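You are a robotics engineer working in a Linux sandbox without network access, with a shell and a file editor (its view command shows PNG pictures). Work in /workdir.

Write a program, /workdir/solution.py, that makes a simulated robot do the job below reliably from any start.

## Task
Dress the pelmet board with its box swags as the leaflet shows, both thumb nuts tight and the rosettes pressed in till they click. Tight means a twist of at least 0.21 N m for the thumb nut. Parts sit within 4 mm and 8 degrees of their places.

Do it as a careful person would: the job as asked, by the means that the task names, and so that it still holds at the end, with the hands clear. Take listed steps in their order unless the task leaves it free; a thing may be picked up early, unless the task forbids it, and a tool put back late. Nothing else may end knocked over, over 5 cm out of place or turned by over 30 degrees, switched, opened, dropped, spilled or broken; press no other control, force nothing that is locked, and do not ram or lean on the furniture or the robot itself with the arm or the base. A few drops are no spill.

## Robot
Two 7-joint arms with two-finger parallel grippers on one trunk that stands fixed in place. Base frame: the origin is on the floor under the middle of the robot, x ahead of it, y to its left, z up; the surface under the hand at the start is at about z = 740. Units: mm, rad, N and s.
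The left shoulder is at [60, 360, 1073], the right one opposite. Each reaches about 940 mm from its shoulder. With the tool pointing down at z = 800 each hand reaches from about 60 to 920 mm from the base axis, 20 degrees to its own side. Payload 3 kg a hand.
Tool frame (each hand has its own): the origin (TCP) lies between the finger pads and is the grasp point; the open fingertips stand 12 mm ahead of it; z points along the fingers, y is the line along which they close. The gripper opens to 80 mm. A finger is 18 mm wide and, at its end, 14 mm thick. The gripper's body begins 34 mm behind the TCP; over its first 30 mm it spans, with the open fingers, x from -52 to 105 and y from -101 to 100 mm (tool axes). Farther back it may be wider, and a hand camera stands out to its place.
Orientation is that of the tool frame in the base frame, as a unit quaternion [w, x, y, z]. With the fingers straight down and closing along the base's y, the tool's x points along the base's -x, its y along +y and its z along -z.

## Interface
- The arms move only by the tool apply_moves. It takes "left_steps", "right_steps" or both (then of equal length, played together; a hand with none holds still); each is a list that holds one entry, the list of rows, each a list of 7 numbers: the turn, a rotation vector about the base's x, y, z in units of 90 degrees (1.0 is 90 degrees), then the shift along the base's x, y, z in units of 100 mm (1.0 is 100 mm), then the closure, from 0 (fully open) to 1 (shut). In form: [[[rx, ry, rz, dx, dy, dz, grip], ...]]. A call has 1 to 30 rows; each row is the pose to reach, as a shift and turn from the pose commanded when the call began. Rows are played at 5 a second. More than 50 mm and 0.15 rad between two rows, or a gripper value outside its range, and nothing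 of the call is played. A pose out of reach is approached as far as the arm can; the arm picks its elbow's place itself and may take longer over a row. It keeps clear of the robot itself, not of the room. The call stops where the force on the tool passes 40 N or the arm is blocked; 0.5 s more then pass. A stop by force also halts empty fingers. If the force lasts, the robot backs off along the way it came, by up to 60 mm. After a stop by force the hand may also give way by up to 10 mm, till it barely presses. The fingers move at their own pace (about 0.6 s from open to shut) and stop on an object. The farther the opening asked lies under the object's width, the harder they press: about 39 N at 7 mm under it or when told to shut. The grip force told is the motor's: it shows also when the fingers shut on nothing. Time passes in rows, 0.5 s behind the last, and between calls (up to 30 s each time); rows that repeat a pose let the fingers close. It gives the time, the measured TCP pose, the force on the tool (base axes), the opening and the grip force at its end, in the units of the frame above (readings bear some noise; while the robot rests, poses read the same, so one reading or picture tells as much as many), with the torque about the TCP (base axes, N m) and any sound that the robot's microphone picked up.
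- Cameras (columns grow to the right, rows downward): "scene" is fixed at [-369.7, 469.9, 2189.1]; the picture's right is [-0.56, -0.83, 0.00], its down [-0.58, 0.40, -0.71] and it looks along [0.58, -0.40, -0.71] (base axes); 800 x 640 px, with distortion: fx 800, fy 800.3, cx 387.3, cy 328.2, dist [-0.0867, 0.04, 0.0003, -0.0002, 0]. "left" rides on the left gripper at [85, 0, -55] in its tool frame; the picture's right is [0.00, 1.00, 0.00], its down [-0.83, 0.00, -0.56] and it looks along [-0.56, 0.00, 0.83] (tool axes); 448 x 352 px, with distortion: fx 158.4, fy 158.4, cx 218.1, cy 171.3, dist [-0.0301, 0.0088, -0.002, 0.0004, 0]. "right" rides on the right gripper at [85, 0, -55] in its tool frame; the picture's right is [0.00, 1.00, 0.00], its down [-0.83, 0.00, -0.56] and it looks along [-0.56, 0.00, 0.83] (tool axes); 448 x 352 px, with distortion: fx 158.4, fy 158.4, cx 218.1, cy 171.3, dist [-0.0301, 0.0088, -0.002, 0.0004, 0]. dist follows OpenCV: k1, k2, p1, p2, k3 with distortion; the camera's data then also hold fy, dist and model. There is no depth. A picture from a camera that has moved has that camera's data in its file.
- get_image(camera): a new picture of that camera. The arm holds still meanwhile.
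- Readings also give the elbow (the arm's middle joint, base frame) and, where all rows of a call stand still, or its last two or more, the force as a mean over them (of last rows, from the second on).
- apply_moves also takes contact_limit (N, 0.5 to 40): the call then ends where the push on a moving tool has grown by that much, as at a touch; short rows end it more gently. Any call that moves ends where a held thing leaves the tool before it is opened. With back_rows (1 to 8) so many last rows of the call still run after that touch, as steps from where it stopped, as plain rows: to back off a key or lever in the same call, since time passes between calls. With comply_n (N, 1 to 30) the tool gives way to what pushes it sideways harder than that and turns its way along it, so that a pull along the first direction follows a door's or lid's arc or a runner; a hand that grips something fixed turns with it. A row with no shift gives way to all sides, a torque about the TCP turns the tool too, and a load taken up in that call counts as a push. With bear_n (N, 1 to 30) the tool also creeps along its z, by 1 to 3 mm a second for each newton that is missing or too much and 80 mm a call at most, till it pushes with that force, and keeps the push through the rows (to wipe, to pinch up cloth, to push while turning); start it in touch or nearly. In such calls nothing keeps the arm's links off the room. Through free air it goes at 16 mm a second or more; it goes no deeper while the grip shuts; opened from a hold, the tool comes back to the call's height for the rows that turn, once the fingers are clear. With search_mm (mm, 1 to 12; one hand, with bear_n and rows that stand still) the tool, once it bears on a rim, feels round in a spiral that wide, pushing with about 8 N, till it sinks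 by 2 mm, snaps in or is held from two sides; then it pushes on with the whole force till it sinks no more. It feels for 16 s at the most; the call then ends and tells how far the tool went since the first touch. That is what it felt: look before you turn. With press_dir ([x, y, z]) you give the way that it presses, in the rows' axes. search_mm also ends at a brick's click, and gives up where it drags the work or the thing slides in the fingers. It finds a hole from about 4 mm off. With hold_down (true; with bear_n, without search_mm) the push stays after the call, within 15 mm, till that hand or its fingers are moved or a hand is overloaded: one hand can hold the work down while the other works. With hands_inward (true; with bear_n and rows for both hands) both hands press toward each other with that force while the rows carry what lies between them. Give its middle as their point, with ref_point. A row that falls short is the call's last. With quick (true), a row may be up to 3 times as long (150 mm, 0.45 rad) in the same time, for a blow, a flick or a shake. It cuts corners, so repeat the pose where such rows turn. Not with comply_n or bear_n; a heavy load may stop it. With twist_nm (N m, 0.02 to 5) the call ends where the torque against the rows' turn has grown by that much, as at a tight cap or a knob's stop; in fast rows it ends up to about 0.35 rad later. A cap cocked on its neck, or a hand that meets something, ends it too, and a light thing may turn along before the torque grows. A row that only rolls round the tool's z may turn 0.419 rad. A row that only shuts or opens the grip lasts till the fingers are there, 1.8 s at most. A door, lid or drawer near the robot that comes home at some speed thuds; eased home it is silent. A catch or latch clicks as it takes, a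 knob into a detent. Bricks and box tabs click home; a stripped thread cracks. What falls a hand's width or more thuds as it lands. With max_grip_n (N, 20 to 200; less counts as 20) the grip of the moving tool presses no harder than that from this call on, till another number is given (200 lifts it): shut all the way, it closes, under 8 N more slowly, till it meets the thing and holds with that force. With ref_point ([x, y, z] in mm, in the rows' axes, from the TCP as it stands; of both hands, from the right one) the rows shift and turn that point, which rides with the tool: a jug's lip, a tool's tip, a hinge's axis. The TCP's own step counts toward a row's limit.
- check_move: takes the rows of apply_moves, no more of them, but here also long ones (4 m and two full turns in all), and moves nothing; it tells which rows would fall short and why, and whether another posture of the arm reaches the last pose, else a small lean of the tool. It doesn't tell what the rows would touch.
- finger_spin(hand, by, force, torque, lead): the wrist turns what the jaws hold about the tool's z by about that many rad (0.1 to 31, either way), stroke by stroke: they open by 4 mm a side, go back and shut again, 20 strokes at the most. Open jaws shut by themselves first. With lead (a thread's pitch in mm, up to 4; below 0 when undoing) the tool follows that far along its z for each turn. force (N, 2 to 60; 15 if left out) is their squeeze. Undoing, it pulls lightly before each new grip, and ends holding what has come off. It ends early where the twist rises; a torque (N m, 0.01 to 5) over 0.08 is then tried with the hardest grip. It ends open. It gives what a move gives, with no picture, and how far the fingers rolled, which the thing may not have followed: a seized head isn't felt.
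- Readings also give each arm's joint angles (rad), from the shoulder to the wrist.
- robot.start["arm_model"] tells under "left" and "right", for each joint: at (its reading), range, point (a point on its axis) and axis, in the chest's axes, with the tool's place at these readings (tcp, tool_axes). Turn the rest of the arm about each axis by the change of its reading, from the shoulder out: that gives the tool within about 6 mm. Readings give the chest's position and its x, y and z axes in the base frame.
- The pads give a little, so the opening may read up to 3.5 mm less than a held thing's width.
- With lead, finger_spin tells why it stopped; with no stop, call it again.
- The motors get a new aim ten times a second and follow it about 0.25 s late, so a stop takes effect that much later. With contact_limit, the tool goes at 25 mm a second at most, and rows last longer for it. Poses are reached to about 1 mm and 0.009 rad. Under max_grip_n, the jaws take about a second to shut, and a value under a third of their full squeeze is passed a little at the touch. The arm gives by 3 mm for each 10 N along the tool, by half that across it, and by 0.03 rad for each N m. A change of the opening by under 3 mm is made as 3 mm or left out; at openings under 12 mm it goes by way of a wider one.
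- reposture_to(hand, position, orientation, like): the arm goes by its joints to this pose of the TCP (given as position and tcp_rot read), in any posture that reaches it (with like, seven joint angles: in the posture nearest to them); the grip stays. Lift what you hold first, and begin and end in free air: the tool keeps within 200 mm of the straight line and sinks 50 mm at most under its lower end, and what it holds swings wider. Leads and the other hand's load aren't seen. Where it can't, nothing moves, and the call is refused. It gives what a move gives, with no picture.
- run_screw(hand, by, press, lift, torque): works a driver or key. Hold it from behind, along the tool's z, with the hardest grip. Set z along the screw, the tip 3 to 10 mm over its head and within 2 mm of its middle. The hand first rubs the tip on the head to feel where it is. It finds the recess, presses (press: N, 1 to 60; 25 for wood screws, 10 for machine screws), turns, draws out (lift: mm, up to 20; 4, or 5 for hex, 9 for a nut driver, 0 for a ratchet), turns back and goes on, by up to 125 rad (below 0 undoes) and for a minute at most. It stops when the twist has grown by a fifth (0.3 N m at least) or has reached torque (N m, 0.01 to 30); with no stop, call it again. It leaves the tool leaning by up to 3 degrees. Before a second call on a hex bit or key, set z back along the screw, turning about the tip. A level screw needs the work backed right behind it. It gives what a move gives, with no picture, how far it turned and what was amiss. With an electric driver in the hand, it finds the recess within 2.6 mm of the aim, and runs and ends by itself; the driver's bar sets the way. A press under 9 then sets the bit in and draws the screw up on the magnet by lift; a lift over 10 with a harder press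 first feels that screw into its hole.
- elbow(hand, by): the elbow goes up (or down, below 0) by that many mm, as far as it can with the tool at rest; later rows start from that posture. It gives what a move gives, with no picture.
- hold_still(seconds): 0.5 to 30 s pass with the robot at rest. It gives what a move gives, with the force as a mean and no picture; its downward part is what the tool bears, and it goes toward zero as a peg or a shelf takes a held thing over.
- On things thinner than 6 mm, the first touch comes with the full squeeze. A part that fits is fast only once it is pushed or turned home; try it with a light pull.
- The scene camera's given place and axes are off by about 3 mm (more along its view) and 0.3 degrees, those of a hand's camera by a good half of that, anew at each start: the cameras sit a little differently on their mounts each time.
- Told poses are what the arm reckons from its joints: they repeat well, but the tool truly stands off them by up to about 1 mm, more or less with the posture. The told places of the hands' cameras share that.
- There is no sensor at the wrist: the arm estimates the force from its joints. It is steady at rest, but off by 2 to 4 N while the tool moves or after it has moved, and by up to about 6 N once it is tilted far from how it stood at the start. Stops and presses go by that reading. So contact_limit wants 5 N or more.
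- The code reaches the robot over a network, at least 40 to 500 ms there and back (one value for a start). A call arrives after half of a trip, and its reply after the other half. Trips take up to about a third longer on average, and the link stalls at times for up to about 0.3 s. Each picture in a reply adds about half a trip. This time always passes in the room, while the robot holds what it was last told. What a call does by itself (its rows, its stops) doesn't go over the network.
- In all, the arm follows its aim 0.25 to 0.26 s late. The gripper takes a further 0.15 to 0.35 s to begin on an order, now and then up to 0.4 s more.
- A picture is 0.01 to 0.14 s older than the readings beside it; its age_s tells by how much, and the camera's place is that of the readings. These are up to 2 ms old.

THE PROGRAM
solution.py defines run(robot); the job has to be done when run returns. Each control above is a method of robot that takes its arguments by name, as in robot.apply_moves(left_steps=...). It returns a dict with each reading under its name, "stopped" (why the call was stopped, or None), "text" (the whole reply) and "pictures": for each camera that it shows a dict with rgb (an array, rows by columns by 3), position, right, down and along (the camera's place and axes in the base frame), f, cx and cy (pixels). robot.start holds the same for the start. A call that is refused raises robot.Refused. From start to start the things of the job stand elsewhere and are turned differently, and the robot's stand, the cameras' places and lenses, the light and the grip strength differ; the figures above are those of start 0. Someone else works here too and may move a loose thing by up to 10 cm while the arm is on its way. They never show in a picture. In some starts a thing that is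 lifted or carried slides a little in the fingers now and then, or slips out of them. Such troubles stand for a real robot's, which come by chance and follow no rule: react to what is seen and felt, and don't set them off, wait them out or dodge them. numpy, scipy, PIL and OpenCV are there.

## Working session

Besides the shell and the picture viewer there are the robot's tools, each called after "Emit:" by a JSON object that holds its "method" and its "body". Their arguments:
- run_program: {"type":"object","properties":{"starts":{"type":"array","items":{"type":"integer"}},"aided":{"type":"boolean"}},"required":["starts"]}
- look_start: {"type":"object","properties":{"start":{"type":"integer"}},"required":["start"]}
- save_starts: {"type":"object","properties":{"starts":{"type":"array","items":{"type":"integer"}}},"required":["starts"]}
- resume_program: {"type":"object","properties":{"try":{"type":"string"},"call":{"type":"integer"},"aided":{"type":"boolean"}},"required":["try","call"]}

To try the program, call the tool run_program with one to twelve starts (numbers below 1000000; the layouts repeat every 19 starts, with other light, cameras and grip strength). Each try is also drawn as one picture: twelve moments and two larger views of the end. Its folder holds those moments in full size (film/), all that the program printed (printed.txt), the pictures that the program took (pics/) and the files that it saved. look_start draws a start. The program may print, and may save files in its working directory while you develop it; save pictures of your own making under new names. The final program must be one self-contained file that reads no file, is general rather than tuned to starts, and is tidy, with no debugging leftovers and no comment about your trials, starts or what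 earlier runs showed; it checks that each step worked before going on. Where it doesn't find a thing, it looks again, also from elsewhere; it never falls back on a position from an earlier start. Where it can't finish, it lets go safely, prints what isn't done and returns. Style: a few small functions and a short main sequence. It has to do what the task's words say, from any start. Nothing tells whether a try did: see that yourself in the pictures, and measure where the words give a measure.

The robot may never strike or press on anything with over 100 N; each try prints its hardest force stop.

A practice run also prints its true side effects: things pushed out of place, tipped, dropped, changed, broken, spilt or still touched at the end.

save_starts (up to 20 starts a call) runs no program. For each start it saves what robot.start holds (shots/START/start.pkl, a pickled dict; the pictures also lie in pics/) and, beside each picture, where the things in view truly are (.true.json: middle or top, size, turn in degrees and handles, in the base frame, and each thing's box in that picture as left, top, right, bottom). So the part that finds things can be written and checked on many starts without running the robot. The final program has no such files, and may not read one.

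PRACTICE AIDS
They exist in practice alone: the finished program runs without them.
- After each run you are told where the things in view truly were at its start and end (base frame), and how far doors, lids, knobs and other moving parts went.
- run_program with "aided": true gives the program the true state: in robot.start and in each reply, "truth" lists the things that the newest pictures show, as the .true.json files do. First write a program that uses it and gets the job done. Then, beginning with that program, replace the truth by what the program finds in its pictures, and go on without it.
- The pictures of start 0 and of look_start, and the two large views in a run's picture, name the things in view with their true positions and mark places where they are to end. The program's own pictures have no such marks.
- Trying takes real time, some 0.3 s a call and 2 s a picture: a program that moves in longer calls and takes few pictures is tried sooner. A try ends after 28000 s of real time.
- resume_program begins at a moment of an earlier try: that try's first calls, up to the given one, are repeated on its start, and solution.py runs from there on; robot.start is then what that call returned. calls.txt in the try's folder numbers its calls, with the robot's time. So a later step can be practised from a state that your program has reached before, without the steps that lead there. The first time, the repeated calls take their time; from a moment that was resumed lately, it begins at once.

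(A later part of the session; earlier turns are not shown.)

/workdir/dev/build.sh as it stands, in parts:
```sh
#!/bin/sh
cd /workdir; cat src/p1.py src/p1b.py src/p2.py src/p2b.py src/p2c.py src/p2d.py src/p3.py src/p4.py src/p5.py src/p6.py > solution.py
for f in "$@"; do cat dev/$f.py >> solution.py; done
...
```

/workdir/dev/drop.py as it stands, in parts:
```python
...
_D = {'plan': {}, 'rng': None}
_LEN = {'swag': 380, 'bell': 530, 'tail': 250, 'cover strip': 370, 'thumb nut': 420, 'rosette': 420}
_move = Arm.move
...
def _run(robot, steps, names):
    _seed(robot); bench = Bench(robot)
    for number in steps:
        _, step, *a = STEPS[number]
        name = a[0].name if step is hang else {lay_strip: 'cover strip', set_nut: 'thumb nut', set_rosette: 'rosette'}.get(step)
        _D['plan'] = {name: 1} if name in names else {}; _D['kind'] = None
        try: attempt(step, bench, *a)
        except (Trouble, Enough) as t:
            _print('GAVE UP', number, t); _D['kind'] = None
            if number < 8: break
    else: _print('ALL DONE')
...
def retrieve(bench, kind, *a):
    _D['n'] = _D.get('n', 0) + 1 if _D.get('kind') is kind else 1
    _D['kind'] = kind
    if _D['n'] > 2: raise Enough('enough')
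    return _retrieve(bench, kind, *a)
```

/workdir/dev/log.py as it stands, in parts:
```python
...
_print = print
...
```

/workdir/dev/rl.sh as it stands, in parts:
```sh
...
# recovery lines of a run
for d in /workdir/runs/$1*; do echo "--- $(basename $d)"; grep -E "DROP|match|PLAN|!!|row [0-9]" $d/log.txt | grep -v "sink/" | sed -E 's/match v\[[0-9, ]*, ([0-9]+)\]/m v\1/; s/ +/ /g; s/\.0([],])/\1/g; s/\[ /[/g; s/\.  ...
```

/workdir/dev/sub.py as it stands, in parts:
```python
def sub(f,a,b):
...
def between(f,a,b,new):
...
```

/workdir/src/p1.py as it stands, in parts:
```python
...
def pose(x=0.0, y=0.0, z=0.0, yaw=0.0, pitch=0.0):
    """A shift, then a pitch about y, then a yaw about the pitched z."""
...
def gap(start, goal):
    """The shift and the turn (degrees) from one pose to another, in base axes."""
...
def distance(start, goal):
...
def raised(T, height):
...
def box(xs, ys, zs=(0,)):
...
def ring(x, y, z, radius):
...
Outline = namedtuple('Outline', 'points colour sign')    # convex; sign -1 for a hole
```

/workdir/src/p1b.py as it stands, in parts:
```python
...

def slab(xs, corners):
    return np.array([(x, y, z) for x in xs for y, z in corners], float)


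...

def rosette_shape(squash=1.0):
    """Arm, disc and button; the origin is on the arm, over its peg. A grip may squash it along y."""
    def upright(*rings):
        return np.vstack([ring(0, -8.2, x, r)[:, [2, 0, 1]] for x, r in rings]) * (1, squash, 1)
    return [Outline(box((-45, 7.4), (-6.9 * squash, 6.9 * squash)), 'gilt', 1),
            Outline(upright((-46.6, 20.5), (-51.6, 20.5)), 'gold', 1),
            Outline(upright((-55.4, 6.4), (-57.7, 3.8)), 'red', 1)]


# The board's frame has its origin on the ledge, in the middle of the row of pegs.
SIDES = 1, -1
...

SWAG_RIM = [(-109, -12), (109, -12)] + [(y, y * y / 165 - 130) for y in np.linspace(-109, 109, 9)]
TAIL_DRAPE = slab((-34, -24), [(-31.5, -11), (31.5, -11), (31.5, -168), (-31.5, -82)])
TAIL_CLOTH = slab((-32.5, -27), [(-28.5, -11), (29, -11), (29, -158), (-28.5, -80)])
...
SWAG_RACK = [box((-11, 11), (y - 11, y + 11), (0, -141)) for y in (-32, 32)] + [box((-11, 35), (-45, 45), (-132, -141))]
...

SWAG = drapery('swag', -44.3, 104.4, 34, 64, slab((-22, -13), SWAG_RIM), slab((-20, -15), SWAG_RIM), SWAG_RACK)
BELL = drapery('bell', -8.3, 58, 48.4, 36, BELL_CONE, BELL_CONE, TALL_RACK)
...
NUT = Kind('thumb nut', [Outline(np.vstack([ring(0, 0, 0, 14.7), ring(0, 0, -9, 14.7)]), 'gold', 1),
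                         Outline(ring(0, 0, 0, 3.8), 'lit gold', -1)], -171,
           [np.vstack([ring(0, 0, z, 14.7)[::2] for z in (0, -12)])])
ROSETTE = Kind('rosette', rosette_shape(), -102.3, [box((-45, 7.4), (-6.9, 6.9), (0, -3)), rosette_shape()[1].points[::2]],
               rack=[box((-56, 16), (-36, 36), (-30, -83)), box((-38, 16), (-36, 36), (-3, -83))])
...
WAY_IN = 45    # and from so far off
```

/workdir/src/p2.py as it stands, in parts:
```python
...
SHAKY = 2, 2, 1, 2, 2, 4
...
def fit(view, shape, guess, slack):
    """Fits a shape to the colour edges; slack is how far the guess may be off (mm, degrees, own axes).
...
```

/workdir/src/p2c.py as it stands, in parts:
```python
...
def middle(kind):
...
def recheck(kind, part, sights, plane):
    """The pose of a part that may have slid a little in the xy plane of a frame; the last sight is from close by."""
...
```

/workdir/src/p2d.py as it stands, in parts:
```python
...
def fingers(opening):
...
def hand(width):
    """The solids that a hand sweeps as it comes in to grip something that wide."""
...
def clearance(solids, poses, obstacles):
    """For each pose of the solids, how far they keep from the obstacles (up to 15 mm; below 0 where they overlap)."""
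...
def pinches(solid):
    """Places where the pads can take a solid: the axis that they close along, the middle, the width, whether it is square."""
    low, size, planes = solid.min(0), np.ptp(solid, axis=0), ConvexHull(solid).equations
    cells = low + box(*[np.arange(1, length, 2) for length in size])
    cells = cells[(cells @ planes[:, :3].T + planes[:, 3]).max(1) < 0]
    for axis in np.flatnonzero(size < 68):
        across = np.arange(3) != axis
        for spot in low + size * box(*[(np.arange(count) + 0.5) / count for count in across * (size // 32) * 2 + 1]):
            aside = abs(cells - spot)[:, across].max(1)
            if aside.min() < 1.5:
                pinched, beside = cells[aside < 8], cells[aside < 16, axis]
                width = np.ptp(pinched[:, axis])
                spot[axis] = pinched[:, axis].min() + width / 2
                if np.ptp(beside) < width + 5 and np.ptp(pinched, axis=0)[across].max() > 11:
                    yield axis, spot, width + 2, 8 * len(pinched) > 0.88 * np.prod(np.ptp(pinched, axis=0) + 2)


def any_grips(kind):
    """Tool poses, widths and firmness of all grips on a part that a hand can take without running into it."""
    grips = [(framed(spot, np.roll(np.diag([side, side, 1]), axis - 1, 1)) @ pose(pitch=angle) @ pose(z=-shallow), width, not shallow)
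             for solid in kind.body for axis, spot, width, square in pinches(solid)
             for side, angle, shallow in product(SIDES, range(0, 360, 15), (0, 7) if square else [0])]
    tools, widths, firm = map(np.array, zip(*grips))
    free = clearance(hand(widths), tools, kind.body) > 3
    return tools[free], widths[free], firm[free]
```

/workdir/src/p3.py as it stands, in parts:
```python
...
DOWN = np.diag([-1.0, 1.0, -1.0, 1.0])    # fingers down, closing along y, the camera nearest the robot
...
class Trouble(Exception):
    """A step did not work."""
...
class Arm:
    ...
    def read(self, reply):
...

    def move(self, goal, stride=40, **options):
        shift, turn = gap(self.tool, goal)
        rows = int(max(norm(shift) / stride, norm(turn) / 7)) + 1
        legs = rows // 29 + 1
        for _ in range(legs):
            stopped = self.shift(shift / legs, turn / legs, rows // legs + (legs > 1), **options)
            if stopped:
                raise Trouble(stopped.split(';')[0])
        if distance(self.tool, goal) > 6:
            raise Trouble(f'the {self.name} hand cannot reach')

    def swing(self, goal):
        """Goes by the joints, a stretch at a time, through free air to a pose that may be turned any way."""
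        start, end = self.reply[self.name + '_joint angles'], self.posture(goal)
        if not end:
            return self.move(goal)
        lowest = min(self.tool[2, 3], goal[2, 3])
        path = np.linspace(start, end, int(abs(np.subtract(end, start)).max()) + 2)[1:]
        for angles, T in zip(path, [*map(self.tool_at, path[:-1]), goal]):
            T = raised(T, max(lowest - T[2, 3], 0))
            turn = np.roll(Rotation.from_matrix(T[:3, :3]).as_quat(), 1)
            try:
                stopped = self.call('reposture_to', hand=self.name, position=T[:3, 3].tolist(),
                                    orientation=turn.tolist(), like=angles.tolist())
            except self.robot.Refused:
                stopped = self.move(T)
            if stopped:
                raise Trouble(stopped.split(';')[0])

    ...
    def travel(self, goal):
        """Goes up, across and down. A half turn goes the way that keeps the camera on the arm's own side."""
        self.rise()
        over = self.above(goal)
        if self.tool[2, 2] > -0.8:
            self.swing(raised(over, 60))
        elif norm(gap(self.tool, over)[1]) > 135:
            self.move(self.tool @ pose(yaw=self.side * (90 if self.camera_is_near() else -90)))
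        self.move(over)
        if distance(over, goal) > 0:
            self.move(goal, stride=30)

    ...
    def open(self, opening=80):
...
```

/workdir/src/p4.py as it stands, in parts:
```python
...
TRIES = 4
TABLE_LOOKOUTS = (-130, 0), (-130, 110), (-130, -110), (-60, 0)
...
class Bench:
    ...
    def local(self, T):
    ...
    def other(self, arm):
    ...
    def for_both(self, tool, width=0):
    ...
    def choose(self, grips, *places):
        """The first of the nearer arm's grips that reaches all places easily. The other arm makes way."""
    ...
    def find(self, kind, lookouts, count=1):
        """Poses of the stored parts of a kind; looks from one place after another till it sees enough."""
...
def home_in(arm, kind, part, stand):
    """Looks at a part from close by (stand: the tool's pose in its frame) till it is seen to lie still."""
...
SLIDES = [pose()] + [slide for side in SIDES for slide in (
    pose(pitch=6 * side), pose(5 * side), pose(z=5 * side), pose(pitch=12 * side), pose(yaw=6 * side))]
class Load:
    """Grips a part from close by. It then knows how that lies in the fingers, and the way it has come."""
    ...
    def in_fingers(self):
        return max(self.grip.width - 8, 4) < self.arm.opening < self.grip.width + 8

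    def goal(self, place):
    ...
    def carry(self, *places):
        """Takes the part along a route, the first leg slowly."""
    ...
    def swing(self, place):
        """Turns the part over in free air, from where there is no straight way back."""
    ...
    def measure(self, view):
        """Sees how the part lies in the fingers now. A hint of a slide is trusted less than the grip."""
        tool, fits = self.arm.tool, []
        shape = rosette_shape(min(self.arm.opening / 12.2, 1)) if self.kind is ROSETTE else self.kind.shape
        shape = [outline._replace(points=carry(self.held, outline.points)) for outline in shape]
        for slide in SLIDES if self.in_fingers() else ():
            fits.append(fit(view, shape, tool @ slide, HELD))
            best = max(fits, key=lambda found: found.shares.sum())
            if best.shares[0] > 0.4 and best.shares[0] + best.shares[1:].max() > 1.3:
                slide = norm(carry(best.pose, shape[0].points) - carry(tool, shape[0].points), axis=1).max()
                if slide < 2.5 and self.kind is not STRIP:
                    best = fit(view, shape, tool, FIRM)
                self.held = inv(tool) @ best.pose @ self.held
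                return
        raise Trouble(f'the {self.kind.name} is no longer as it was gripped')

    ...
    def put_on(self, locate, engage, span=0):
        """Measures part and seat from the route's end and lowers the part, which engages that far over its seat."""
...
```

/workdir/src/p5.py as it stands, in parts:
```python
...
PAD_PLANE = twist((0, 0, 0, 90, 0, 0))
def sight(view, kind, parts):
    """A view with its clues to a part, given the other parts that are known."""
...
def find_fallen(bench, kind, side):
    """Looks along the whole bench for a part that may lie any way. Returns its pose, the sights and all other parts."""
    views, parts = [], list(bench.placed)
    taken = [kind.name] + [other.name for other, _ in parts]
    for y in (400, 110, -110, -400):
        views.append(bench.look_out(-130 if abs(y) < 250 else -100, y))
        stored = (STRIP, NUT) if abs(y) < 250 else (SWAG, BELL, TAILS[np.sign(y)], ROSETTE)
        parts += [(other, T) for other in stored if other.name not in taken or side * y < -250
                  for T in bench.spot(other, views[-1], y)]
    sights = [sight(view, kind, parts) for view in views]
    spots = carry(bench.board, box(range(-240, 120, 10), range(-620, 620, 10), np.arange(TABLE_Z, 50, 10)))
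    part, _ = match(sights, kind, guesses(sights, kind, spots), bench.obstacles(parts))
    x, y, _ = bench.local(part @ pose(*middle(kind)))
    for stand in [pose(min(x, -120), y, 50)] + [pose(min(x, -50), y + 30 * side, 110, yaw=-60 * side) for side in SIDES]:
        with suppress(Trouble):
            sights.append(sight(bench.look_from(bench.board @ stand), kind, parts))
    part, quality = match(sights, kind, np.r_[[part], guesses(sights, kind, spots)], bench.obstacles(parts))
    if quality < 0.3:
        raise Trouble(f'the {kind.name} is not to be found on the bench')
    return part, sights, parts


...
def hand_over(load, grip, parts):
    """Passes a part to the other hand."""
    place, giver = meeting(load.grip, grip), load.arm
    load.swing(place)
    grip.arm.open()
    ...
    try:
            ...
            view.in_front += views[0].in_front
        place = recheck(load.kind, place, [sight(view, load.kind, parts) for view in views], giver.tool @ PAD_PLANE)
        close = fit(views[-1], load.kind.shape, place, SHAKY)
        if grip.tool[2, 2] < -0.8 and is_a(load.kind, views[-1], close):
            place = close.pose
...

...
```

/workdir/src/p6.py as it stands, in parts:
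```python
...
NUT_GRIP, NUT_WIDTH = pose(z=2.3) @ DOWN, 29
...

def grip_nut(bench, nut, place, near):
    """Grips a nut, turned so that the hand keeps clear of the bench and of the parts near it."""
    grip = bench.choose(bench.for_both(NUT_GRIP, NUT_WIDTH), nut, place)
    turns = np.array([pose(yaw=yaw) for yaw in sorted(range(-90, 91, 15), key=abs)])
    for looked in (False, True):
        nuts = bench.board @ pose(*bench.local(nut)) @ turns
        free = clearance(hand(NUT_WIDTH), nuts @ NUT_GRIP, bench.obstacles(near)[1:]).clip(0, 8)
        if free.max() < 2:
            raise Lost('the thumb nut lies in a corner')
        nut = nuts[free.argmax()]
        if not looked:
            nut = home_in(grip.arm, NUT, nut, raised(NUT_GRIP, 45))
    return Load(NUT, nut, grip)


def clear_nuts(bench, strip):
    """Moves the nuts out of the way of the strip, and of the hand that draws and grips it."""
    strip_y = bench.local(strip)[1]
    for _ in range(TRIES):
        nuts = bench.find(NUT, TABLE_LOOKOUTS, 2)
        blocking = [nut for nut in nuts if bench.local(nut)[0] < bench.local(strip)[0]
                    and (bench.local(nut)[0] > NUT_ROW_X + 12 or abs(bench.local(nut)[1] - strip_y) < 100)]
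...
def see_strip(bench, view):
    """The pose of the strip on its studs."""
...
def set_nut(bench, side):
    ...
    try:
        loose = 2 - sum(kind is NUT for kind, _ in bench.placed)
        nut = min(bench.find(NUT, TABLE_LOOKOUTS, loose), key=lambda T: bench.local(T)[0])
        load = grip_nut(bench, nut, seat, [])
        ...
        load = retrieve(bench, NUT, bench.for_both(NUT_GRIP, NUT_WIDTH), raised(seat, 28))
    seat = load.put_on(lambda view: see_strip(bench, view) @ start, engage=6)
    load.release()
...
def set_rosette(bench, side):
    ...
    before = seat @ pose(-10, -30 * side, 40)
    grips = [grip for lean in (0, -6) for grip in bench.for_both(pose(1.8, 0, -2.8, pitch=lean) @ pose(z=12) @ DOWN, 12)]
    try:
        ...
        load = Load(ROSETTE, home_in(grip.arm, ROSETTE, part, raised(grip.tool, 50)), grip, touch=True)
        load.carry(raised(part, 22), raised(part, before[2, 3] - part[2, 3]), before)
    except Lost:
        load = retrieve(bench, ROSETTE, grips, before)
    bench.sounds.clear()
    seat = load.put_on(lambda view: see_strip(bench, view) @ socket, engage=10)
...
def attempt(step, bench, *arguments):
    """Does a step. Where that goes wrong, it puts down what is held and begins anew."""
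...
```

View /workdir/view/a.png

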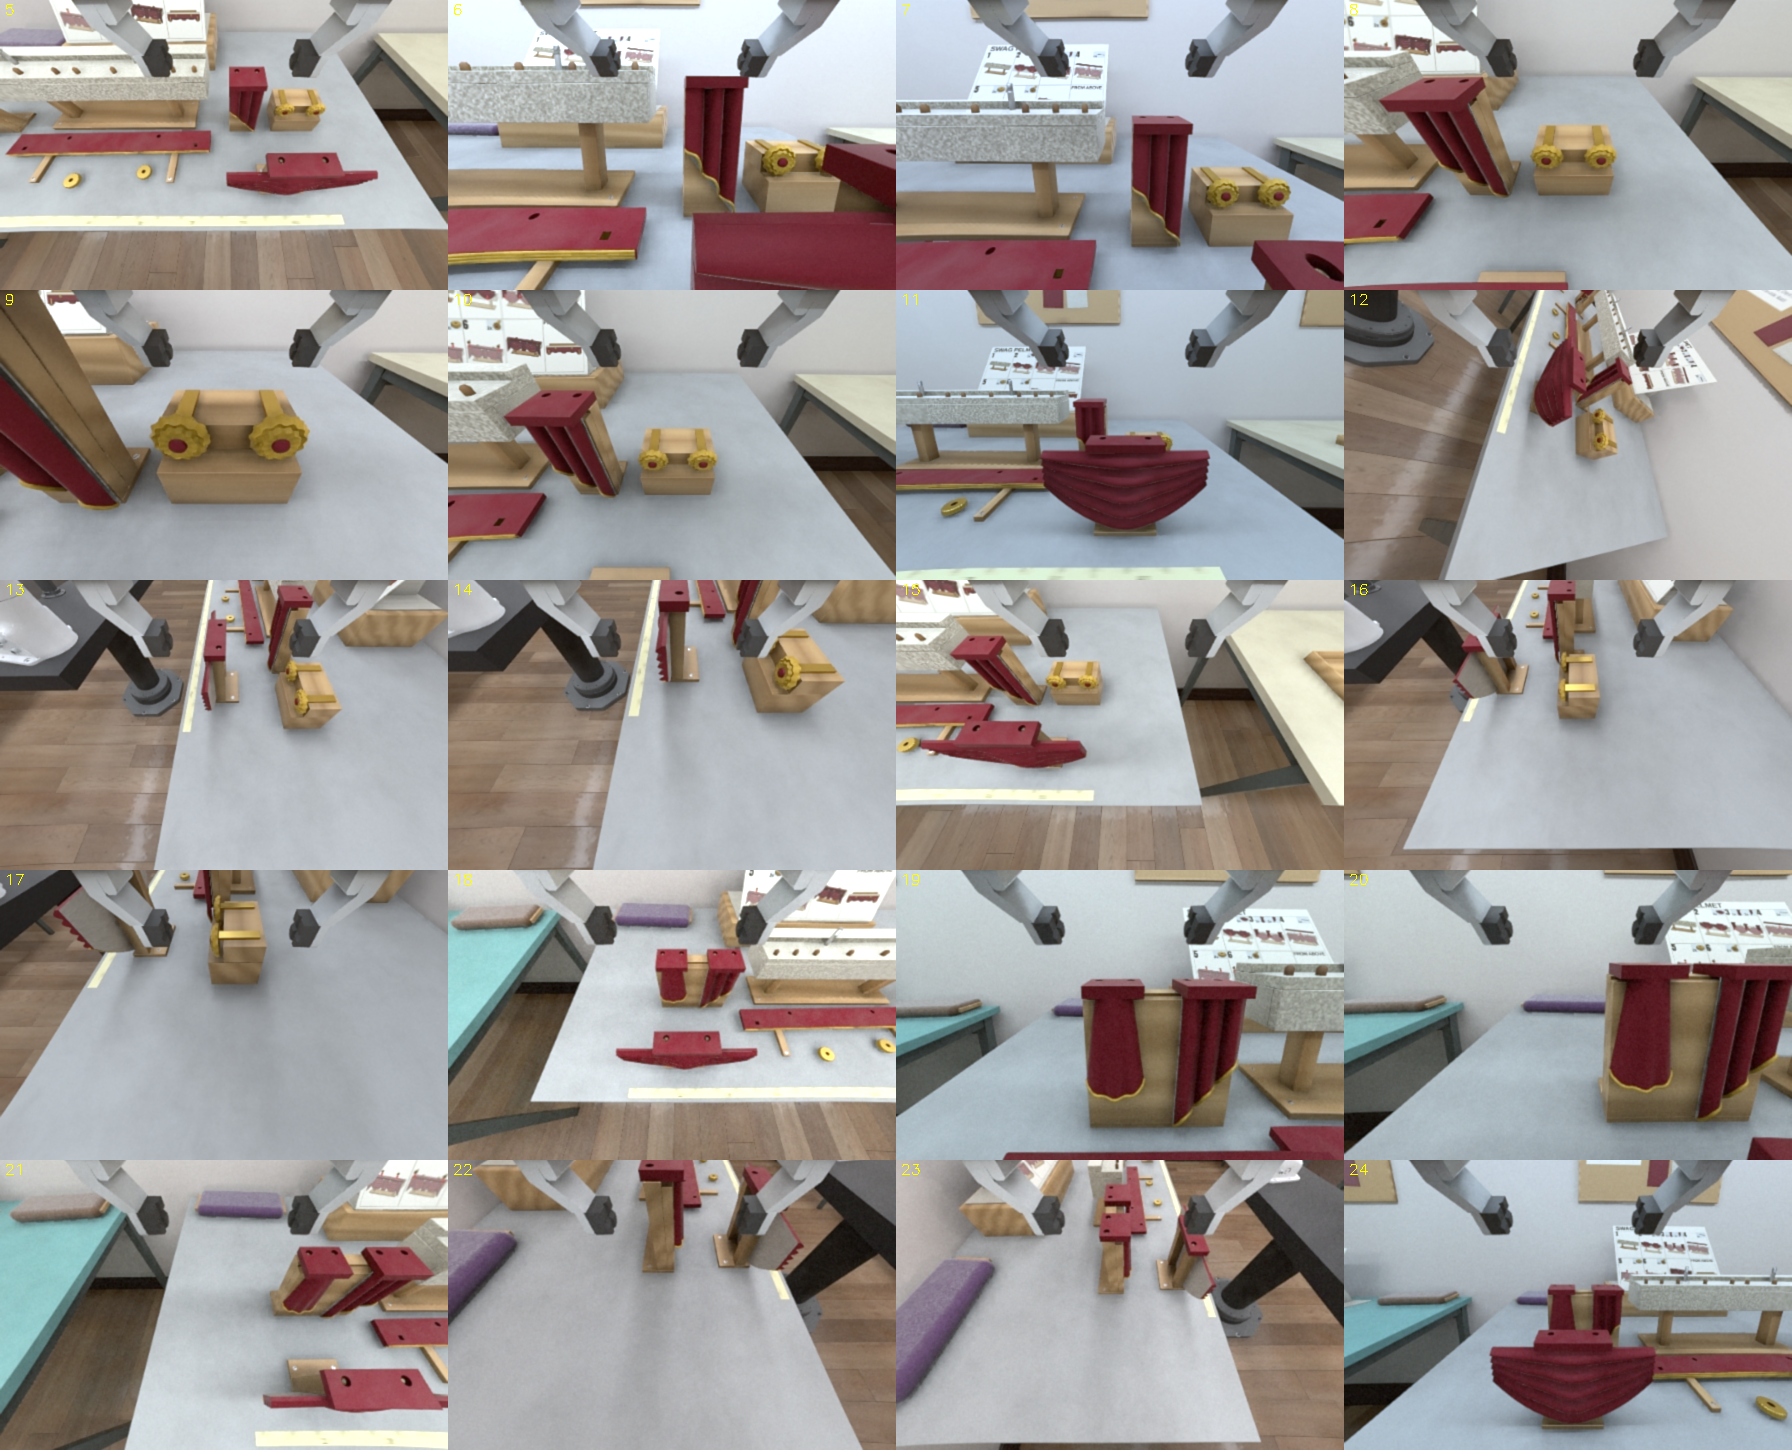

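```bash
cd /workdir && awk '/== set_rosette/{p=1} p' runs/052_start4/log.txt | grep -v -E "open/|TRUTH|search" | sed -E 's/ +/ /g' | cut -c1-200 | head -60; sed -n '500,512p' runs/052_start4/calls.txt | cut -c1-250
```

```text
== set_rosette [1] call 324
 c329 v71 home_in at [ 47.86 -404.05 -102.2 0. 0. 0.06] moved [ 1.18 -0.05 0.22 0. 0. 0.35] [0.82 0.65 0.95]
 c332 t738 r sink/apply_ [ 47.61 -404.02 -90.75 0.2 -5.96 0.27] F [0.9, 0.7, 1.9] o 29.9 row 8 (right hand): touch 
 DROP rosette near [ 27. -201. 66.] call 337
!! the held thing left the tool; 5 more tries
 c346 v73 home_in at [ 47.65 -475.8 -101.86 0. 0. 0.1 ] moved [0.91 0.01 0.48 0. 0. 0.3 ] [0.82 0.62 0.91]
 c349 t768 r sink/apply_ [ 47.75 -475.52 -90.81 0.08 -6.19 -0.19] F [0.7, 0.2, 1.6] o 30.4 row 9 (right hand): touch 
 c353 t777 r move/apply_ [ -7.94 172.74 77.23 0.08 -5.96 0.04] F [0.5, 0.3, 1.1] o 8.3 thud 
 c354 v74 measure at moved [-0.69 -0.03 0.19 0.01 -1.5 -0.16] [0.11 0.4 0. ]
 c354 v74 measure at moved [-2.5 -0.18 0.02 0.07 -1.65 -0.43] [0.15 0.38 0.05]
 c354 v74 measure at moved [ 1.38 0.07 0.1 -0.02 0.28 0.17] [0.03 0.09 0.05]
 c354 v74 measure at moved [-2.01 0.1 -0.29 -0.04 -0.12 0.23] [0.03 0.23 0. ]
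 c354 v74 measure at moved [-2.84 -0.12 -0.19 0.02 0.7 -0.32] [0.18 0.26 0.15]
 c354 v74 measure at moved [ 0.39 0.06 -0.06 -0.02 0.39 0.11] [0.16 0.19 0. ]
 c354 v74 measure at moved [-0.8 -0.03 -0.52 0.02 1.86 -0.17] [0.08 0.43 0. ]
 c354 v74 measure at moved [ 0.93 -0.07 -0.03 0.03 0.99 -0.27] [0.09 0.35 0.09]
 c354 v74 measure at moved [-1.05 -0.14 -0.04 0.05 -0.37 -0.45] [0.22 0.38 0.05]
 c354 v74 measure at moved [-0.61 -0.02 -0.08 0.01 0.38 -0.1 ] [0.12 0.21 0. ]
 c354 v74 measure at moved [-0.77 0.03 -0.26 -0.01 0.86 0.13] [0.17 0.27 0. ]
!! the rosette is no longer as it was gripped; 4 more tries
 c359 t791 r sink/apply_ [ 48.15 -475.72 -81.91 -0.26 -6.31 0.27] F [1.5, -0.2, 2.0] o 8.3 row 14 (right hand): touch 
 c368 v76 home_in at [ 48.82 -479.54 -102.38 0. -0. 2.02] moved [ 0.91 1.22 0.01 0. -0. 2.42] [0.76 0.23 0.64]
 c381 match v[77, 78, 79, 80] q 0.85 centre [-109. -61. -170.] up [-0.3 0.34 0.89] TRUE [-104. -60. -171.] tilt 24 vs 27 8s
 c391 match v[77, 78, 79, 80, 81, 82, 83] q 0.88 centre [-107. -60. -169.] up [-0.28 0.3 0.91] TRUE [-104. -60. -171.] tilt 24 vs 24 11s
 PLAN [('r', [-21.0, 0.0, 5.0], [0.3, 0.0, -1.0], 14), ('l', [-49.0, -0.0, -21.0], [0.9, 0.0, 0.5], 36), ('r', [2.0, 0.0, 9.0], [0.0, 0.0, -1.0], 12)] down [ 0.16 -0.26 -0.95] out [-3. 5. 29.] 4s
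 c395 match v[82, 83, 84] RE centre [-107. -62. -170.] up [-0.26 0.31 0.91] TRUE [-104. -60. -171.] tilt 24 vs 24 moved [ 1. 1. -0. 1. -2. -1.]
 c410 match v[85, 86, 87] RE centre [-123. 146. 248.] up [-0.87 0.35 0.36] TRUE [-125. 148. 252.] tilt 73 vs 69 moved [ 0. -0. -1. 0. -0. 0.]
 c410 v87 hand_over at [-117.37 130.87 233.64 64.21 38.67 -67.34] moved [-1.54 0.7 0.09 -0.14 1.18 -1.64] [0.11 0.39 0.68]
!! the fingers missed the rosette; 3 more tries
 c422 t930 r put_back/repost [-78.56 25.49 252.61 22.38 -40.89 68.36] F [1.1, 0.9, 1.4] o 0.0 thud stopped (right hand): the held thing left the tool 
 c430 v89 home_in at [ 48.94 -479.63 -102.36 0. -0. 2.07] moved [ 1.05 1.6 0.03 0. -0. 2.22] [0.73 0.35 0.5 ]
 c443 match v[90, 91, 92, 93] q 0.75 centre [ -69. 126. -165.] up [-0.15 0.3 0.94] TRUE [ -69. 124. -164.] tilt 105 vs 20 8s
 c455 match v[90, 91, 92, 93, 94, 95, 96] q 0.78 centre [ -69. 126. -164.] up [-0.11 0.94 -0.32] TRUE [ -69. 124. -164.] tilt 105 vs 109 12s
 PLAN [('l', [-50.0, 14.0, -21.0], [0.0, -0.7, 0.7], 4), ('r', [2.0, 0.0, 9.0], [0.0, 0.0, -1.0], 12)] down [ 0.41 -0.18 -0.89] out [-8. 4. 28.] 1s
 c460 match v[95, 96, 97] RE centre [ -69. 126. -164.] up [-0.08 0.94 -0.32] TRUE [ -69. 124. -164.] tilt 105 vs 109 moved [ 0. 1. -0. -0. 2. 1.]
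 c475 match v[98, 99, 100] RE centre [-123. 151. 252.] up [0.34 0.84 0.43] TRUE [-124. 148. 253.] tilt 66 vs 65 moved [-0. -1. -2. -4. 1. 0.]
 c475 v100 hand_over at [-101.66 143.49 263.34 62.72 -17.36 10.6 ] moved [ 1.8 -0.09 0.19 0.2 -0.46 -0.97] [0.45 0.6 0.09]
!! the fingers missed the rosette; 2 more tries
 c489 t1086 l put_back/repost [-128.66 366.76 248.02 -4.62 -10.33 1.3 ] F [-0.1, 0.2, -0.9] o 0.0 thud stopped (left hand): the held thing left the tool 
 c495 v102 home_in at [ 48.88 -479.77 -102.4 0. -0. 1.66] moved [ 1.11 1.05 -0.02 0. -0. 1.98] [0.7 0.38 0.73]
== press_rosette [1] call 495
 c501 t1113 l sink/apply_ [ 2.14 202.32 37.02 -0.03 -0.12 -0.08] F [-0.9, 1.0, 2.6] o 0.0 
 c502 t1115 l bear/apply_ [ 2.14 202.32 37.02 -0.03 -0.23 -0.08] F [-3.7, 2.4, 11.9] o 0.0 
 c503 t1116 l bear/apply_ [ 2.14 202.32 37.02 -0.03 -0.23 -0.08] F [-2.3, 1.6, 7.3] o 0.0 
 c504 t1119 l bear/apply_ [ 2.14 202.32 37.02 -0.03 -0.34 -0.08] F [-5.6, 3.3, 18.0] o 0.0 
 c505 t1120 l bear/apply_ [ 2.14 202.32 37.02 -0.03 -0.23 -0.08] F [-3.3, 2.1, 10.4] o 0.0 
 c506 t1122 l bear/apply_ [ 2.14 202.32 37.02 -0.03 -0.12 -0.08] F [-8.8, 4.9, 26.4] o 0.0 
 c507 t1123 l bear/apply_ [ 2.14 202.32 37.02 -0.03 -0.12 -0.08] F [-5.1, 2.9, 14.0] o 0.0 
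!! the left hand cannot reach; 5 more tries
 c515 t1136 l sink/apply_ [ 2.84 201.82 37.02 0.2 -0.23 0.38] F [1.3, -0.6, 2.9] o 0.0 
 c516 t1138 l bear/apply_ [ 2.84 201.82 36.92 0.08 -0.23 0.38] F [-3.8, 2.6, 11.6] o 0.0 
 c517 t1139 l bear/apply_ [ 2.84 201.82 36.92 0.2 -0.12 0.38] F [-2.4, 2.0, 6.8] o 0.0 
 c518 t1142 l bear/apply_ [ 2.84 201.82 36.92 0.08 -0.23 0.38] F [-5.4, 3.7, 17.8] o 0.0 
 c519 t1143 l bear/apply_ [ 2.84 201.82 36.92 0.08 -0.23 0.38] F [-3.3, 2.6, 10.1] o 0.0 
 c520 t1145 l bear/apply_ [ 2.84 201.82 36.92 0.08 -0.34 0.38] F [-8.3, 5.3, 27.0] o 0.0 
 c521 t1146 l bear/apply_ [ 2.84 201.82 36.92 0.08 -0.23 0.38] F [-4.7, 3.3, 14.7] o 0.0 
!! the left hand cannot reach; 4 more tries
 c527 t1156 l sink/apply_ [ 2.34 202.02 37.02 -0.03 -0.23 -0.19] F [-1.1, -0.2, 3.4] o 0.0 
 c528 t1158 l bear/apply_ [ 2.34 202.02 36.92 -0.03 -0.34 -0.19] F [-3.6, 1.1, 12.9] o 0.0 
 c529 t1160 l bear/apply_ [ 2.34 202.02 36.92 -0.03 -0.23 -0.19] F [-1.9, 0.1, 6.9] o 0.0 
500 1109.9 s apply_moves
501 1112.8 s apply_moves
502 1115.3 s apply_moves
503 1116.3 s apply_moves
504 1118.8 s apply_moves
505 1119.8 s apply_moves
506 1122.2 s apply_moves
507 1123.3 s apply_moves
508 1124.9 s apply_moves
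509 1126.3 s apply_moves
510 1127.7 s apply_moves
511 1128.7 s apply_moves
512 1129.9 s apply_moves
```

```bash
cd /workdir && for s in 1 3 4 6 12 13; do echo "-- $s"; awk '/== set_rosette/{p=1} p' runs/052_start$s/log.txt | grep -E "DROP|PLAN|!!|open/.* o ([0-9]|[1-3][0-9])\.[0-9] |==" | sed -E 's/ +/ /g; s/\.0([],])/\1/g; s/\[ /[/g; s/\. / /g; s/(c[0-9]+) t[0-9]+ (.) open\/apply_ \[[^]]*\] F \[[^]]*\]/\1\2/' | cut -c1-175 | awk '/^ c/{printf "%s;", $0; next} {print ""; printf "%s", $0}' | grep -v "press_ros" | head -14 | cut -c1-260; done
```

```text
-- 1

== set_rosette [1] call 338 c344r o 29.6 ; c347r o 8.0 ;
 DROP rosette near [38 -375 67.] call 351 c352r o 0.0 ;
!! the held thing left the tool; 5 more tries c353r o 21.0 ; c361r o 30.4 ; c364r o 8.2 ; c373r o 21.0 ;
== set_rosette [-1] call 386
!! the rosette lies out of reach; 5 more tries
!! the rosette lies out of reach; 4 more tries
-- 3

== set_rosette [1] call 358 c364r o 29.8 ; c367r o 7.6 ;
 DROP rosette near [36 -339 66.] call 371 c372r o 0.0 ;
!! the held thing left the tool; 5 more tries c373r o 21.0 ; c381r o 29.8 ;
!! stopped in row 11 (right hand): the force on the tool changed by as much as was asked; 4 more tries
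 PLAN [('r', [-49, -0, -21], [0.3, 0, 1], 36), ('l', [1, 0, 9], [0.1, 0, -1], 12)] down [-0.03 0.06 -1 ] out [1 -1 30.] 1s
!! the rosette is not where it was; 3 more tries c421r o 30.2 ; c424r o 7.6 ; c433r o 20.8 ;
== set_rosette [-1] call 446
 PLAN [('r', [-49, 0, 5], [0.5, 0, -0.9], 38), ('l', [-50, 0, -21], [0, -0.5, 0.9], 4), ('r', [2, 0, 9], [0, 0, -1], 12)] down [-0.04 0.1 -0.99] out [1 -2 30.] 1s c493r o 0.0 ;
!! the fingers missed the rosette; 5 more tries
 PLAN [('r', [-49, 0, 5], [0.3, 0, -1], 38), ('l', [-50, 0, -21], [0, -0.5, 0.9], 4), ('r', [2, 0, 9], [0, 0, -1], 12)] down [0.1 -0.1 -0.99] out [-2 2 30.] 1s c542r o 0.0 ;
!! the fingers missed the rosette; 4 more tries
-- 4

== set_rosette [1] call 324 c330r o 29.9 ; c333r o 8.1 ;
 DROP rosette near [27 -201 66.] call 337 c338r o 0.0 ;
!! the held thing left the tool; 5 more tries c339r o 21.1 ; c347r o 30.4 ; c350r o 8.1 ;
!! the rosette is no longer as it was gripped; 4 more tries c360r o 21.3 ;
 PLAN [('r', [-21, 0, 5], [0.3, 0, -1], 14), ('l', [-49, -0, -21], [0.9, 0, 0.5], 36), ('r', [2, 0, 9], [0, 0, -1], 12)] down [0.16 -0.26 -0.95] out [-3 5 29.] 4s c396r o 32.0 ; c398r o 8.3 ; c413l o 24.4 ;
!! the fingers missed the rosette; 3 more tries
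 PLAN [('l', [-50, 14, -21], [0, -0.7, 0.7], 4), ('r', [2, 0, 9], [0, 0, -1], 12)] down [0.41 -0.18 -0.89] out [-8 4 28.] 1s c461l o 21.6 ; c463l o 6.0 ; c476r o 29.9 ; c478r o 0.0 ; c479r o 21.1 ;
!! the fingers missed the rosette; 2 more tries
!! the left hand cannot reach; 5 more tries c509l o 13.0 ; c513l o 0.0 ;
!! the left hand cannot reach; 4 more tries
!! the left hand cannot reach; 3 more tries
!! the left hand cannot reach; 2 more tries
!! the left hand cannot reach; 1 more tries
-- 6

== set_rosette [1] call 328 c334r o 30.1 ; c337r o 8.1 ;
 DROP rosette near [48 -477 37.] call 340 c341r o 0.0 ;
!! the held thing left the tool; 5 more tries c342r o 21.1 ; c350r o 29.8 ; c353r o 8.1 ; c362r o 20.8 ;
== set_rosette [-1] call 375 c384r o 30.4 ; c387r o 8.1 ;
 DROP rosette near [17 -310 66.] call 391 c392r o 0.0 ;
!! the held thing left the tool; 5 more tries c393r o 21.1 ;
!! the rosette lies out of reach; 4 more tries
 PLAN [('r', [-49, 0, 5], [0.5, 0, -0.9], 38), ('l', [-50, 0, -21], [0, -0.5, 0.9], 4), ('r', [2, 0, 9], [0, 0, -1], 12)] down [-0.05 0.13 -0.99] out [1 -3 30.] 1s c473r o 0.0 ;
!! the fingers missed the rosette; 3 more tries
-- 12

== set_rosette [1] call 316 c322r o 30.3 ; c325r o 7.8 ;
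 DROP rosette near [26 -203 66.] call 329 c330r o 0.0 ;
!! the held thing left the tool; 5 more tries c331r o 21.1 ; c339r o 29.8 ; c342r o 7.8 ; c353r o 20.8 ;
== set_rosette [-1] call 366
 PLAN [('r', [-49, 0, 5], [0.3, 0, -1], 38), ('l', [-50, 0, -21], [0, -0.5, 0.9], 4), ('r', [2, 0, 9], [0, 0, -1], 12)] down [-0.14 0.11 -0.98] out [3 -2 30.] 1s c415r o 0.0 ;
!! the fingers missed the rosette; 5 more tries
 PLAN [('l', [-50, -14, -21], [0, 0.5, 0.9], 4), ('r', [2, 0, 9], [0, 0, -1], 12)] down [-0.25 0.22 -0.94] out [5 -4 29.] 1s c467l o 22.0 ; c469l o 0.0 ; c470l o 13.0 ;
!! the fingers missed the rosette; 4 more tries
-- 13

== set_rosette [1] call 290 c297r o 30.2 ; c300r o 8.1 ;
 DROP rosette near [47 -405 66.] call 303 c304r o 0.0 ;
!! the held thing left the tool; 5 more tries c305r o 21.0 ; c313r o 29.7 ; c316r o 8.1 ; c324r o 21.0 ;
== set_rosette [-1] call 337 c346r o 30.2 ; c349r o 8.1 ;
 DROP rosette near [46 -477 7.] call 352 c353r o 0.0 ;
!! the held thing left the tool; 5 more tries c354r o 21.0 ; c362r o 30.2 ; c365r o 8.1 ; c373r o 21.0 ;
```

```bash
cd /workdir && rm -rf src_ctx10_start && cp -r src src_ctx10_start && python3 - <<'E'
exec(open('dev/sub.py').read())
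# swag bellies forward
sub('src/p1b.py',"""SWAG_RIM = [(-109, -12), (109, -12)] + [(y, y * y / 165 - 130) for y in np.linspace(-109, 109, 9)]
""","""SWAG_DRAPE = np.array([(x, y, z) for y in np.linspace(-109, 109, 7) for x in (-13, y * y / 1250 - 31.5) for z in (-12, y * y / 165 - 130)])
""")
sub('src/p1b.py',"slab((-22, -13), SWAG_RIM), slab((-20, -15), SWAG_RIM), SWAG_RACK)","SWAG_DRAPE, SWAG_DRAPE * (0.6, 1, 1) - (7, 0, 0), SWAG_RACK)")
between('src/p1b.py',"def rosette_shape(squash=1.0):","# The board's frame",'''def rosette_shape():
    """Arm, disc and button; the origin is on the arm, over its peg."""
    def upright(*rings):
        return np.vstack([ring(0, -8.2, x, r)[:, [2, 0, 1]] for x, r in rings])
    return [Outline(box((-45, 7.4), (-6.9, 6.9)), 'gilt', 1),
            Outline(upright((-46.6, 20.5), (-51.6, 20.5)), 'gold', 1),
            Outline(upright((-55.4, 6.4), (-57.7, 3.8)), 'red', 1)]


''')
# moves
between('src/p3.py',"    def move(self, goal, stride=40, **options):","    def swing(self, goal):",'''    def move(self, goal, stride=40, **options):
        for _ in range(2):
            shift, turn = gap(self.tool, goal)
            rows = int(max(norm(shift) / stride, norm(turn) / 7)) + 1
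            legs = rows // 29 + 1
            for _ in range(legs):
                if stopped := self.shift(shift / legs, turn / legs, rows // legs + (legs > 1), **options):
                    raise Trouble(stopped.split(';')[0])
            if distance(self.tool, goal) < 6:
                return
        raise Trouble(f'the {self.name} hand cannot reach')

''')
sub('src/p3.py',"self.move(goal, stride=30)","self.move(goal, stride=30, contact_limit=20)")
# grips
sub('src/p2d.py',"(size // 32)","(size // 42)")
sub('src/p2d.py','''    """Tool poses, widths and firmness of all grips on a part that a hand can take without running into it."""
''','''    """Tool poses, widths and firmness of all grips on a part that a hand can take without running into it.

    The soft rosette gives way lengthwise, and its thin faces can't be felt in the fingers.
    """
''')
sub('src/p2d.py',"for axis, spot, width, square in pinches(solid)\n","for axis, spot, width, square in pinches(solid) if kind is not ROSETTE or axis and width > 8\n")
sub('src/p4.py','''        return max(self.grip.width - 8, 4) < self.arm.opening < self.grip.width + 8
''','''        width = self.grip.width
        return max(width / 3 if self.kind is ROSETTE else width - 8, 4) < self.arm.opening < width + 8

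    def squeezed(self):
        """The part as it is in the fingers: the soft rosette gives."""
        squash = min(self.arm.opening / self.grip.width, 1) if self.kind is ROSETTE else 1
        change = inv(self.held) @ np.diag([1, squash, 1, 1]) @ self.held
        return self.kind._replace(shape=moved(change, self.kind.shape), body=[carry(change, solid) for solid in self.kind.body])
''')
between('src/p4.py',"        tool, fits = self.arm.tool, []","        for slide in SLIDES",'''        tool, shape, fits = self.arm.tool, moved(self.held, self.squeezed().shape), []
''')
sub('src/p1b.py','''def slab(xs, corners):''','''def moved(T, shape):
    return [outline._replace(points=carry(T, outline.points)) for outline in shape]


def slab(xs, corners):''')
sub('src/p5.py','''        place = recheck(load.kind, place, [sight(view, load.kind, parts) for view in views], giver.tool @ PAD_PLANE)
        close = fit(views[-1], load.kind.shape, place, SHAKY)
''','''        place = recheck(load.squeezed(), place, [sight(view, load.kind, parts) for view in views], giver.tool @ PAD_PLANE)
        close = fit(views[-1], load.squeezed().shape, place, SHAKY)
''')
sub('src/p5.py','''if other.name not in taken or side * y < -250
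''','''if other.name not in taken or side * y < -250 or other is ROSETTE
''')
between('src/p6.py',"def grip_nut(bench, nut, place, near):","def clear_nuts",'''def grip_nut(bench, nut, place, near):
    """Grips a nut, turned so that the hand keeps clear of everything; beside a batten, by its upper rim."""
    def room(nuts, shallow):
        tools = raised(nuts @ NUT_GRIP, 7 * shallow)
        way_down = [clearance(hand(80), raised(tools, z), obstacles) for z in range(WAY_IN, 270, WAY_IN)]
        return np.min([clearance(hand(NUT_WIDTH), tools, obstacles) + 3 * shallow, *way_down], axis=0)

    grip, obstacles = bench.choose(bench.for_both(NUT_GRIP, NUT_WIDTH), nut, place), bench.obstacles(near)[1:]
    for _ in range(TRIES):
        nuts = bench.board @ pose(*bench.local(nut)) @ [pose(yaw=yaw) for yaw in sorted(range(-90, 91, 15), key=abs)]
        shallow = room(nuts, False).max() < 4
        free = room(nuts, shallow).clip(0, 8)
        if free.max() < 2:
            break
        nut = home_in(grip.arm, NUT, nuts[free.argmax()], raised(NUT_GRIP, WAY_IN))
        if room(nut[None], shallow) > 2:
            return Load(NUT, nut, grip._replace(tool=raised(NUT_GRIP, 6 * shallow)), touch=shallow)
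    raise Trouble('the thumb nut lies out of reach')


''')
between('src/p6.py','''    try:
        loose = 2''',"    seat = load.put_on(lambda view: see_strip(bench, view) @ start",'''    try:
        nuts = bench.find(NUT, TABLE_LOOKOUTS, 2 - sum(kind is NUT for kind, _ in bench.placed))
    except Lost:
        nuts = [pose(*carry(find_fallen(bench, NUT, side)[0], middle(NUT))[0] - middle(NUT))]
    nut = min(nuts, key=lambda T: bench.local(T)[0])
    load = grip_nut(bench, nut, seat, [(NUT, other) for other in nuts if other is not nut])
    foot = bench.board @ pose(-150, bench.local(nut)[1].clip(-60, 60), max(bench.local(nut)[2], NUT.rest) + 22)
    load.carry(raised(load.origin, 22), foot, raised(foot, seat[2, 3] + 28 - foot[2, 3]), raised(seat, 28))
''')
sub('src/p6.py','''        load.carry(raised(part, 22), raised(part, before[2, 3] - part[2, 3]), before)
    except Lost:
        load = retrieve(bench, ROSETTE, grips, before)
''','''        load.carry(raised(part, 22), part @ pose(-70, 0, 30), part @ pose(-70, 0, before[2, 3] - part[2, 3]), before @ pose(-90), before)
    except Lost:
        load = retrieve(bench, ROSETTE, bench.for_both(pose(-27, 0, 1) @ DOWN, 12.2), before)
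''')
sub('src/p6.py',"pose(z=12) @ DOWN, 12)]","pose(z=12) @ DOWN, 12.2)]")
sub('dev/drop.py',"'thumb nut': 420, 'rosette': 420}","'thumb nut': 540, 'rosette': 640}")
sub('dev/drop.py',"""    _D['n'] = _D.get('n', 0) + 1""","""    _D['n'] = _D.get('n', 0) + 1""")
E
cat > dev/x27.py <<'E'

def run(robot): _run(robot, (0, 1, 2, 3, 4, 5, 6, 7, 8, 9, 10, 12, 13, 14, 15), ('thumb nut', 'rosette'))
E
python3 - <<'E'
exec(open('/workdir/dev/sub.py').read())
sub('dev/drop.py',"""        try: attempt(step, bench, *a)
""","""        if step in (tighten, press_rosette) and _D.get('failed') == number - 1: continue
        try: attempt(step, bench, *a)
""")
sub('dev/drop.py',"_print('GAVE UP', number, t); _D['kind'] = None","_print('GAVE UP', number, t); _D['kind'] = None; _D['failed'] = number")
E
dev/build.sh log drop x26 && cat dev/t10.py | head -40
```

```text
1484 solution.py
from pt import *
import glob
def cases():
    D,B,start=pickle.load(open('set1.pkl','rb'))
    R=racked(B); H=hung(B); out=[]
    for r,name,L,S in D:
        b=Bench(FakeRobot(start)); b.board=B; kind=R[name][0]; part=B@L
        parts=[H['swagL'],H['swagR'],(STRIP,B@S)]+{'bell':[R['tailL'],R['tailR']],'tailL':[H['bell'],R['tailR']],'tailR':[H['bell'],H['tailL']]}[name]
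        b.racks=[carry(T,s) for k,T in R.values() for s in k.rack]
        place=H[name][1]@pose(-42,0,26); goals=[g for g in plate_grips(b,kind) if g.arm.stretch(place@g.tool)<EASY_REACH]
        out.append((r,b,kind,part,goals,b.obstacles(parts)))
    for d in sorted(glob.glob('/workdir/runs/04[678]_start*')+glob.glob('/workdir/runs/05[1-9]_start*')):
        r=d.split('/')[-1]; seen=[]
        if os.path.exists(d+'/plans.pkl'):
          try: P=plans_of(r)
          except Exception as e: continue
          for b,kind,part,goals,obst in P:
            c=carry(inv(b.board)@part,middle(kind))[0]
            if c[2]>0 or abs(c[1])>480 or any(norm(c-s)<15 for s in seen): continue
            seen.append(c); out.append((r,b,kind,part,goals,obst))
    return out
if __name__=='__main__':
  C=cases(); only=[int(a) for a in sys.argv[1:]]; n=collections=0
  for i,(r,b,kind,part,goals,obst) in enumerate(C):
    if only and i not in only: continue
    t=time.time(); L=inv(b.board)@part
    try:
        chain,route=plan(b,kind,part,goals,obst)[:2]
        s=str([(g.arm.name[0], round(g.width)) for g in chain])
    except Trouble as e: s='NONE'
    if s=='NONE' or only: print(i,r,kind.name,carry(L,middle(kind))[0].round(0),'up',L[2,:3].round(1),'z',L[:2,2].round(1),'x',L[:2,0].round(1),s,'%.0fs'%(time.time()-t),flush=True)
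  print(len(C),'cases',sum(c[2] is BELL for c in C),'bells')
```

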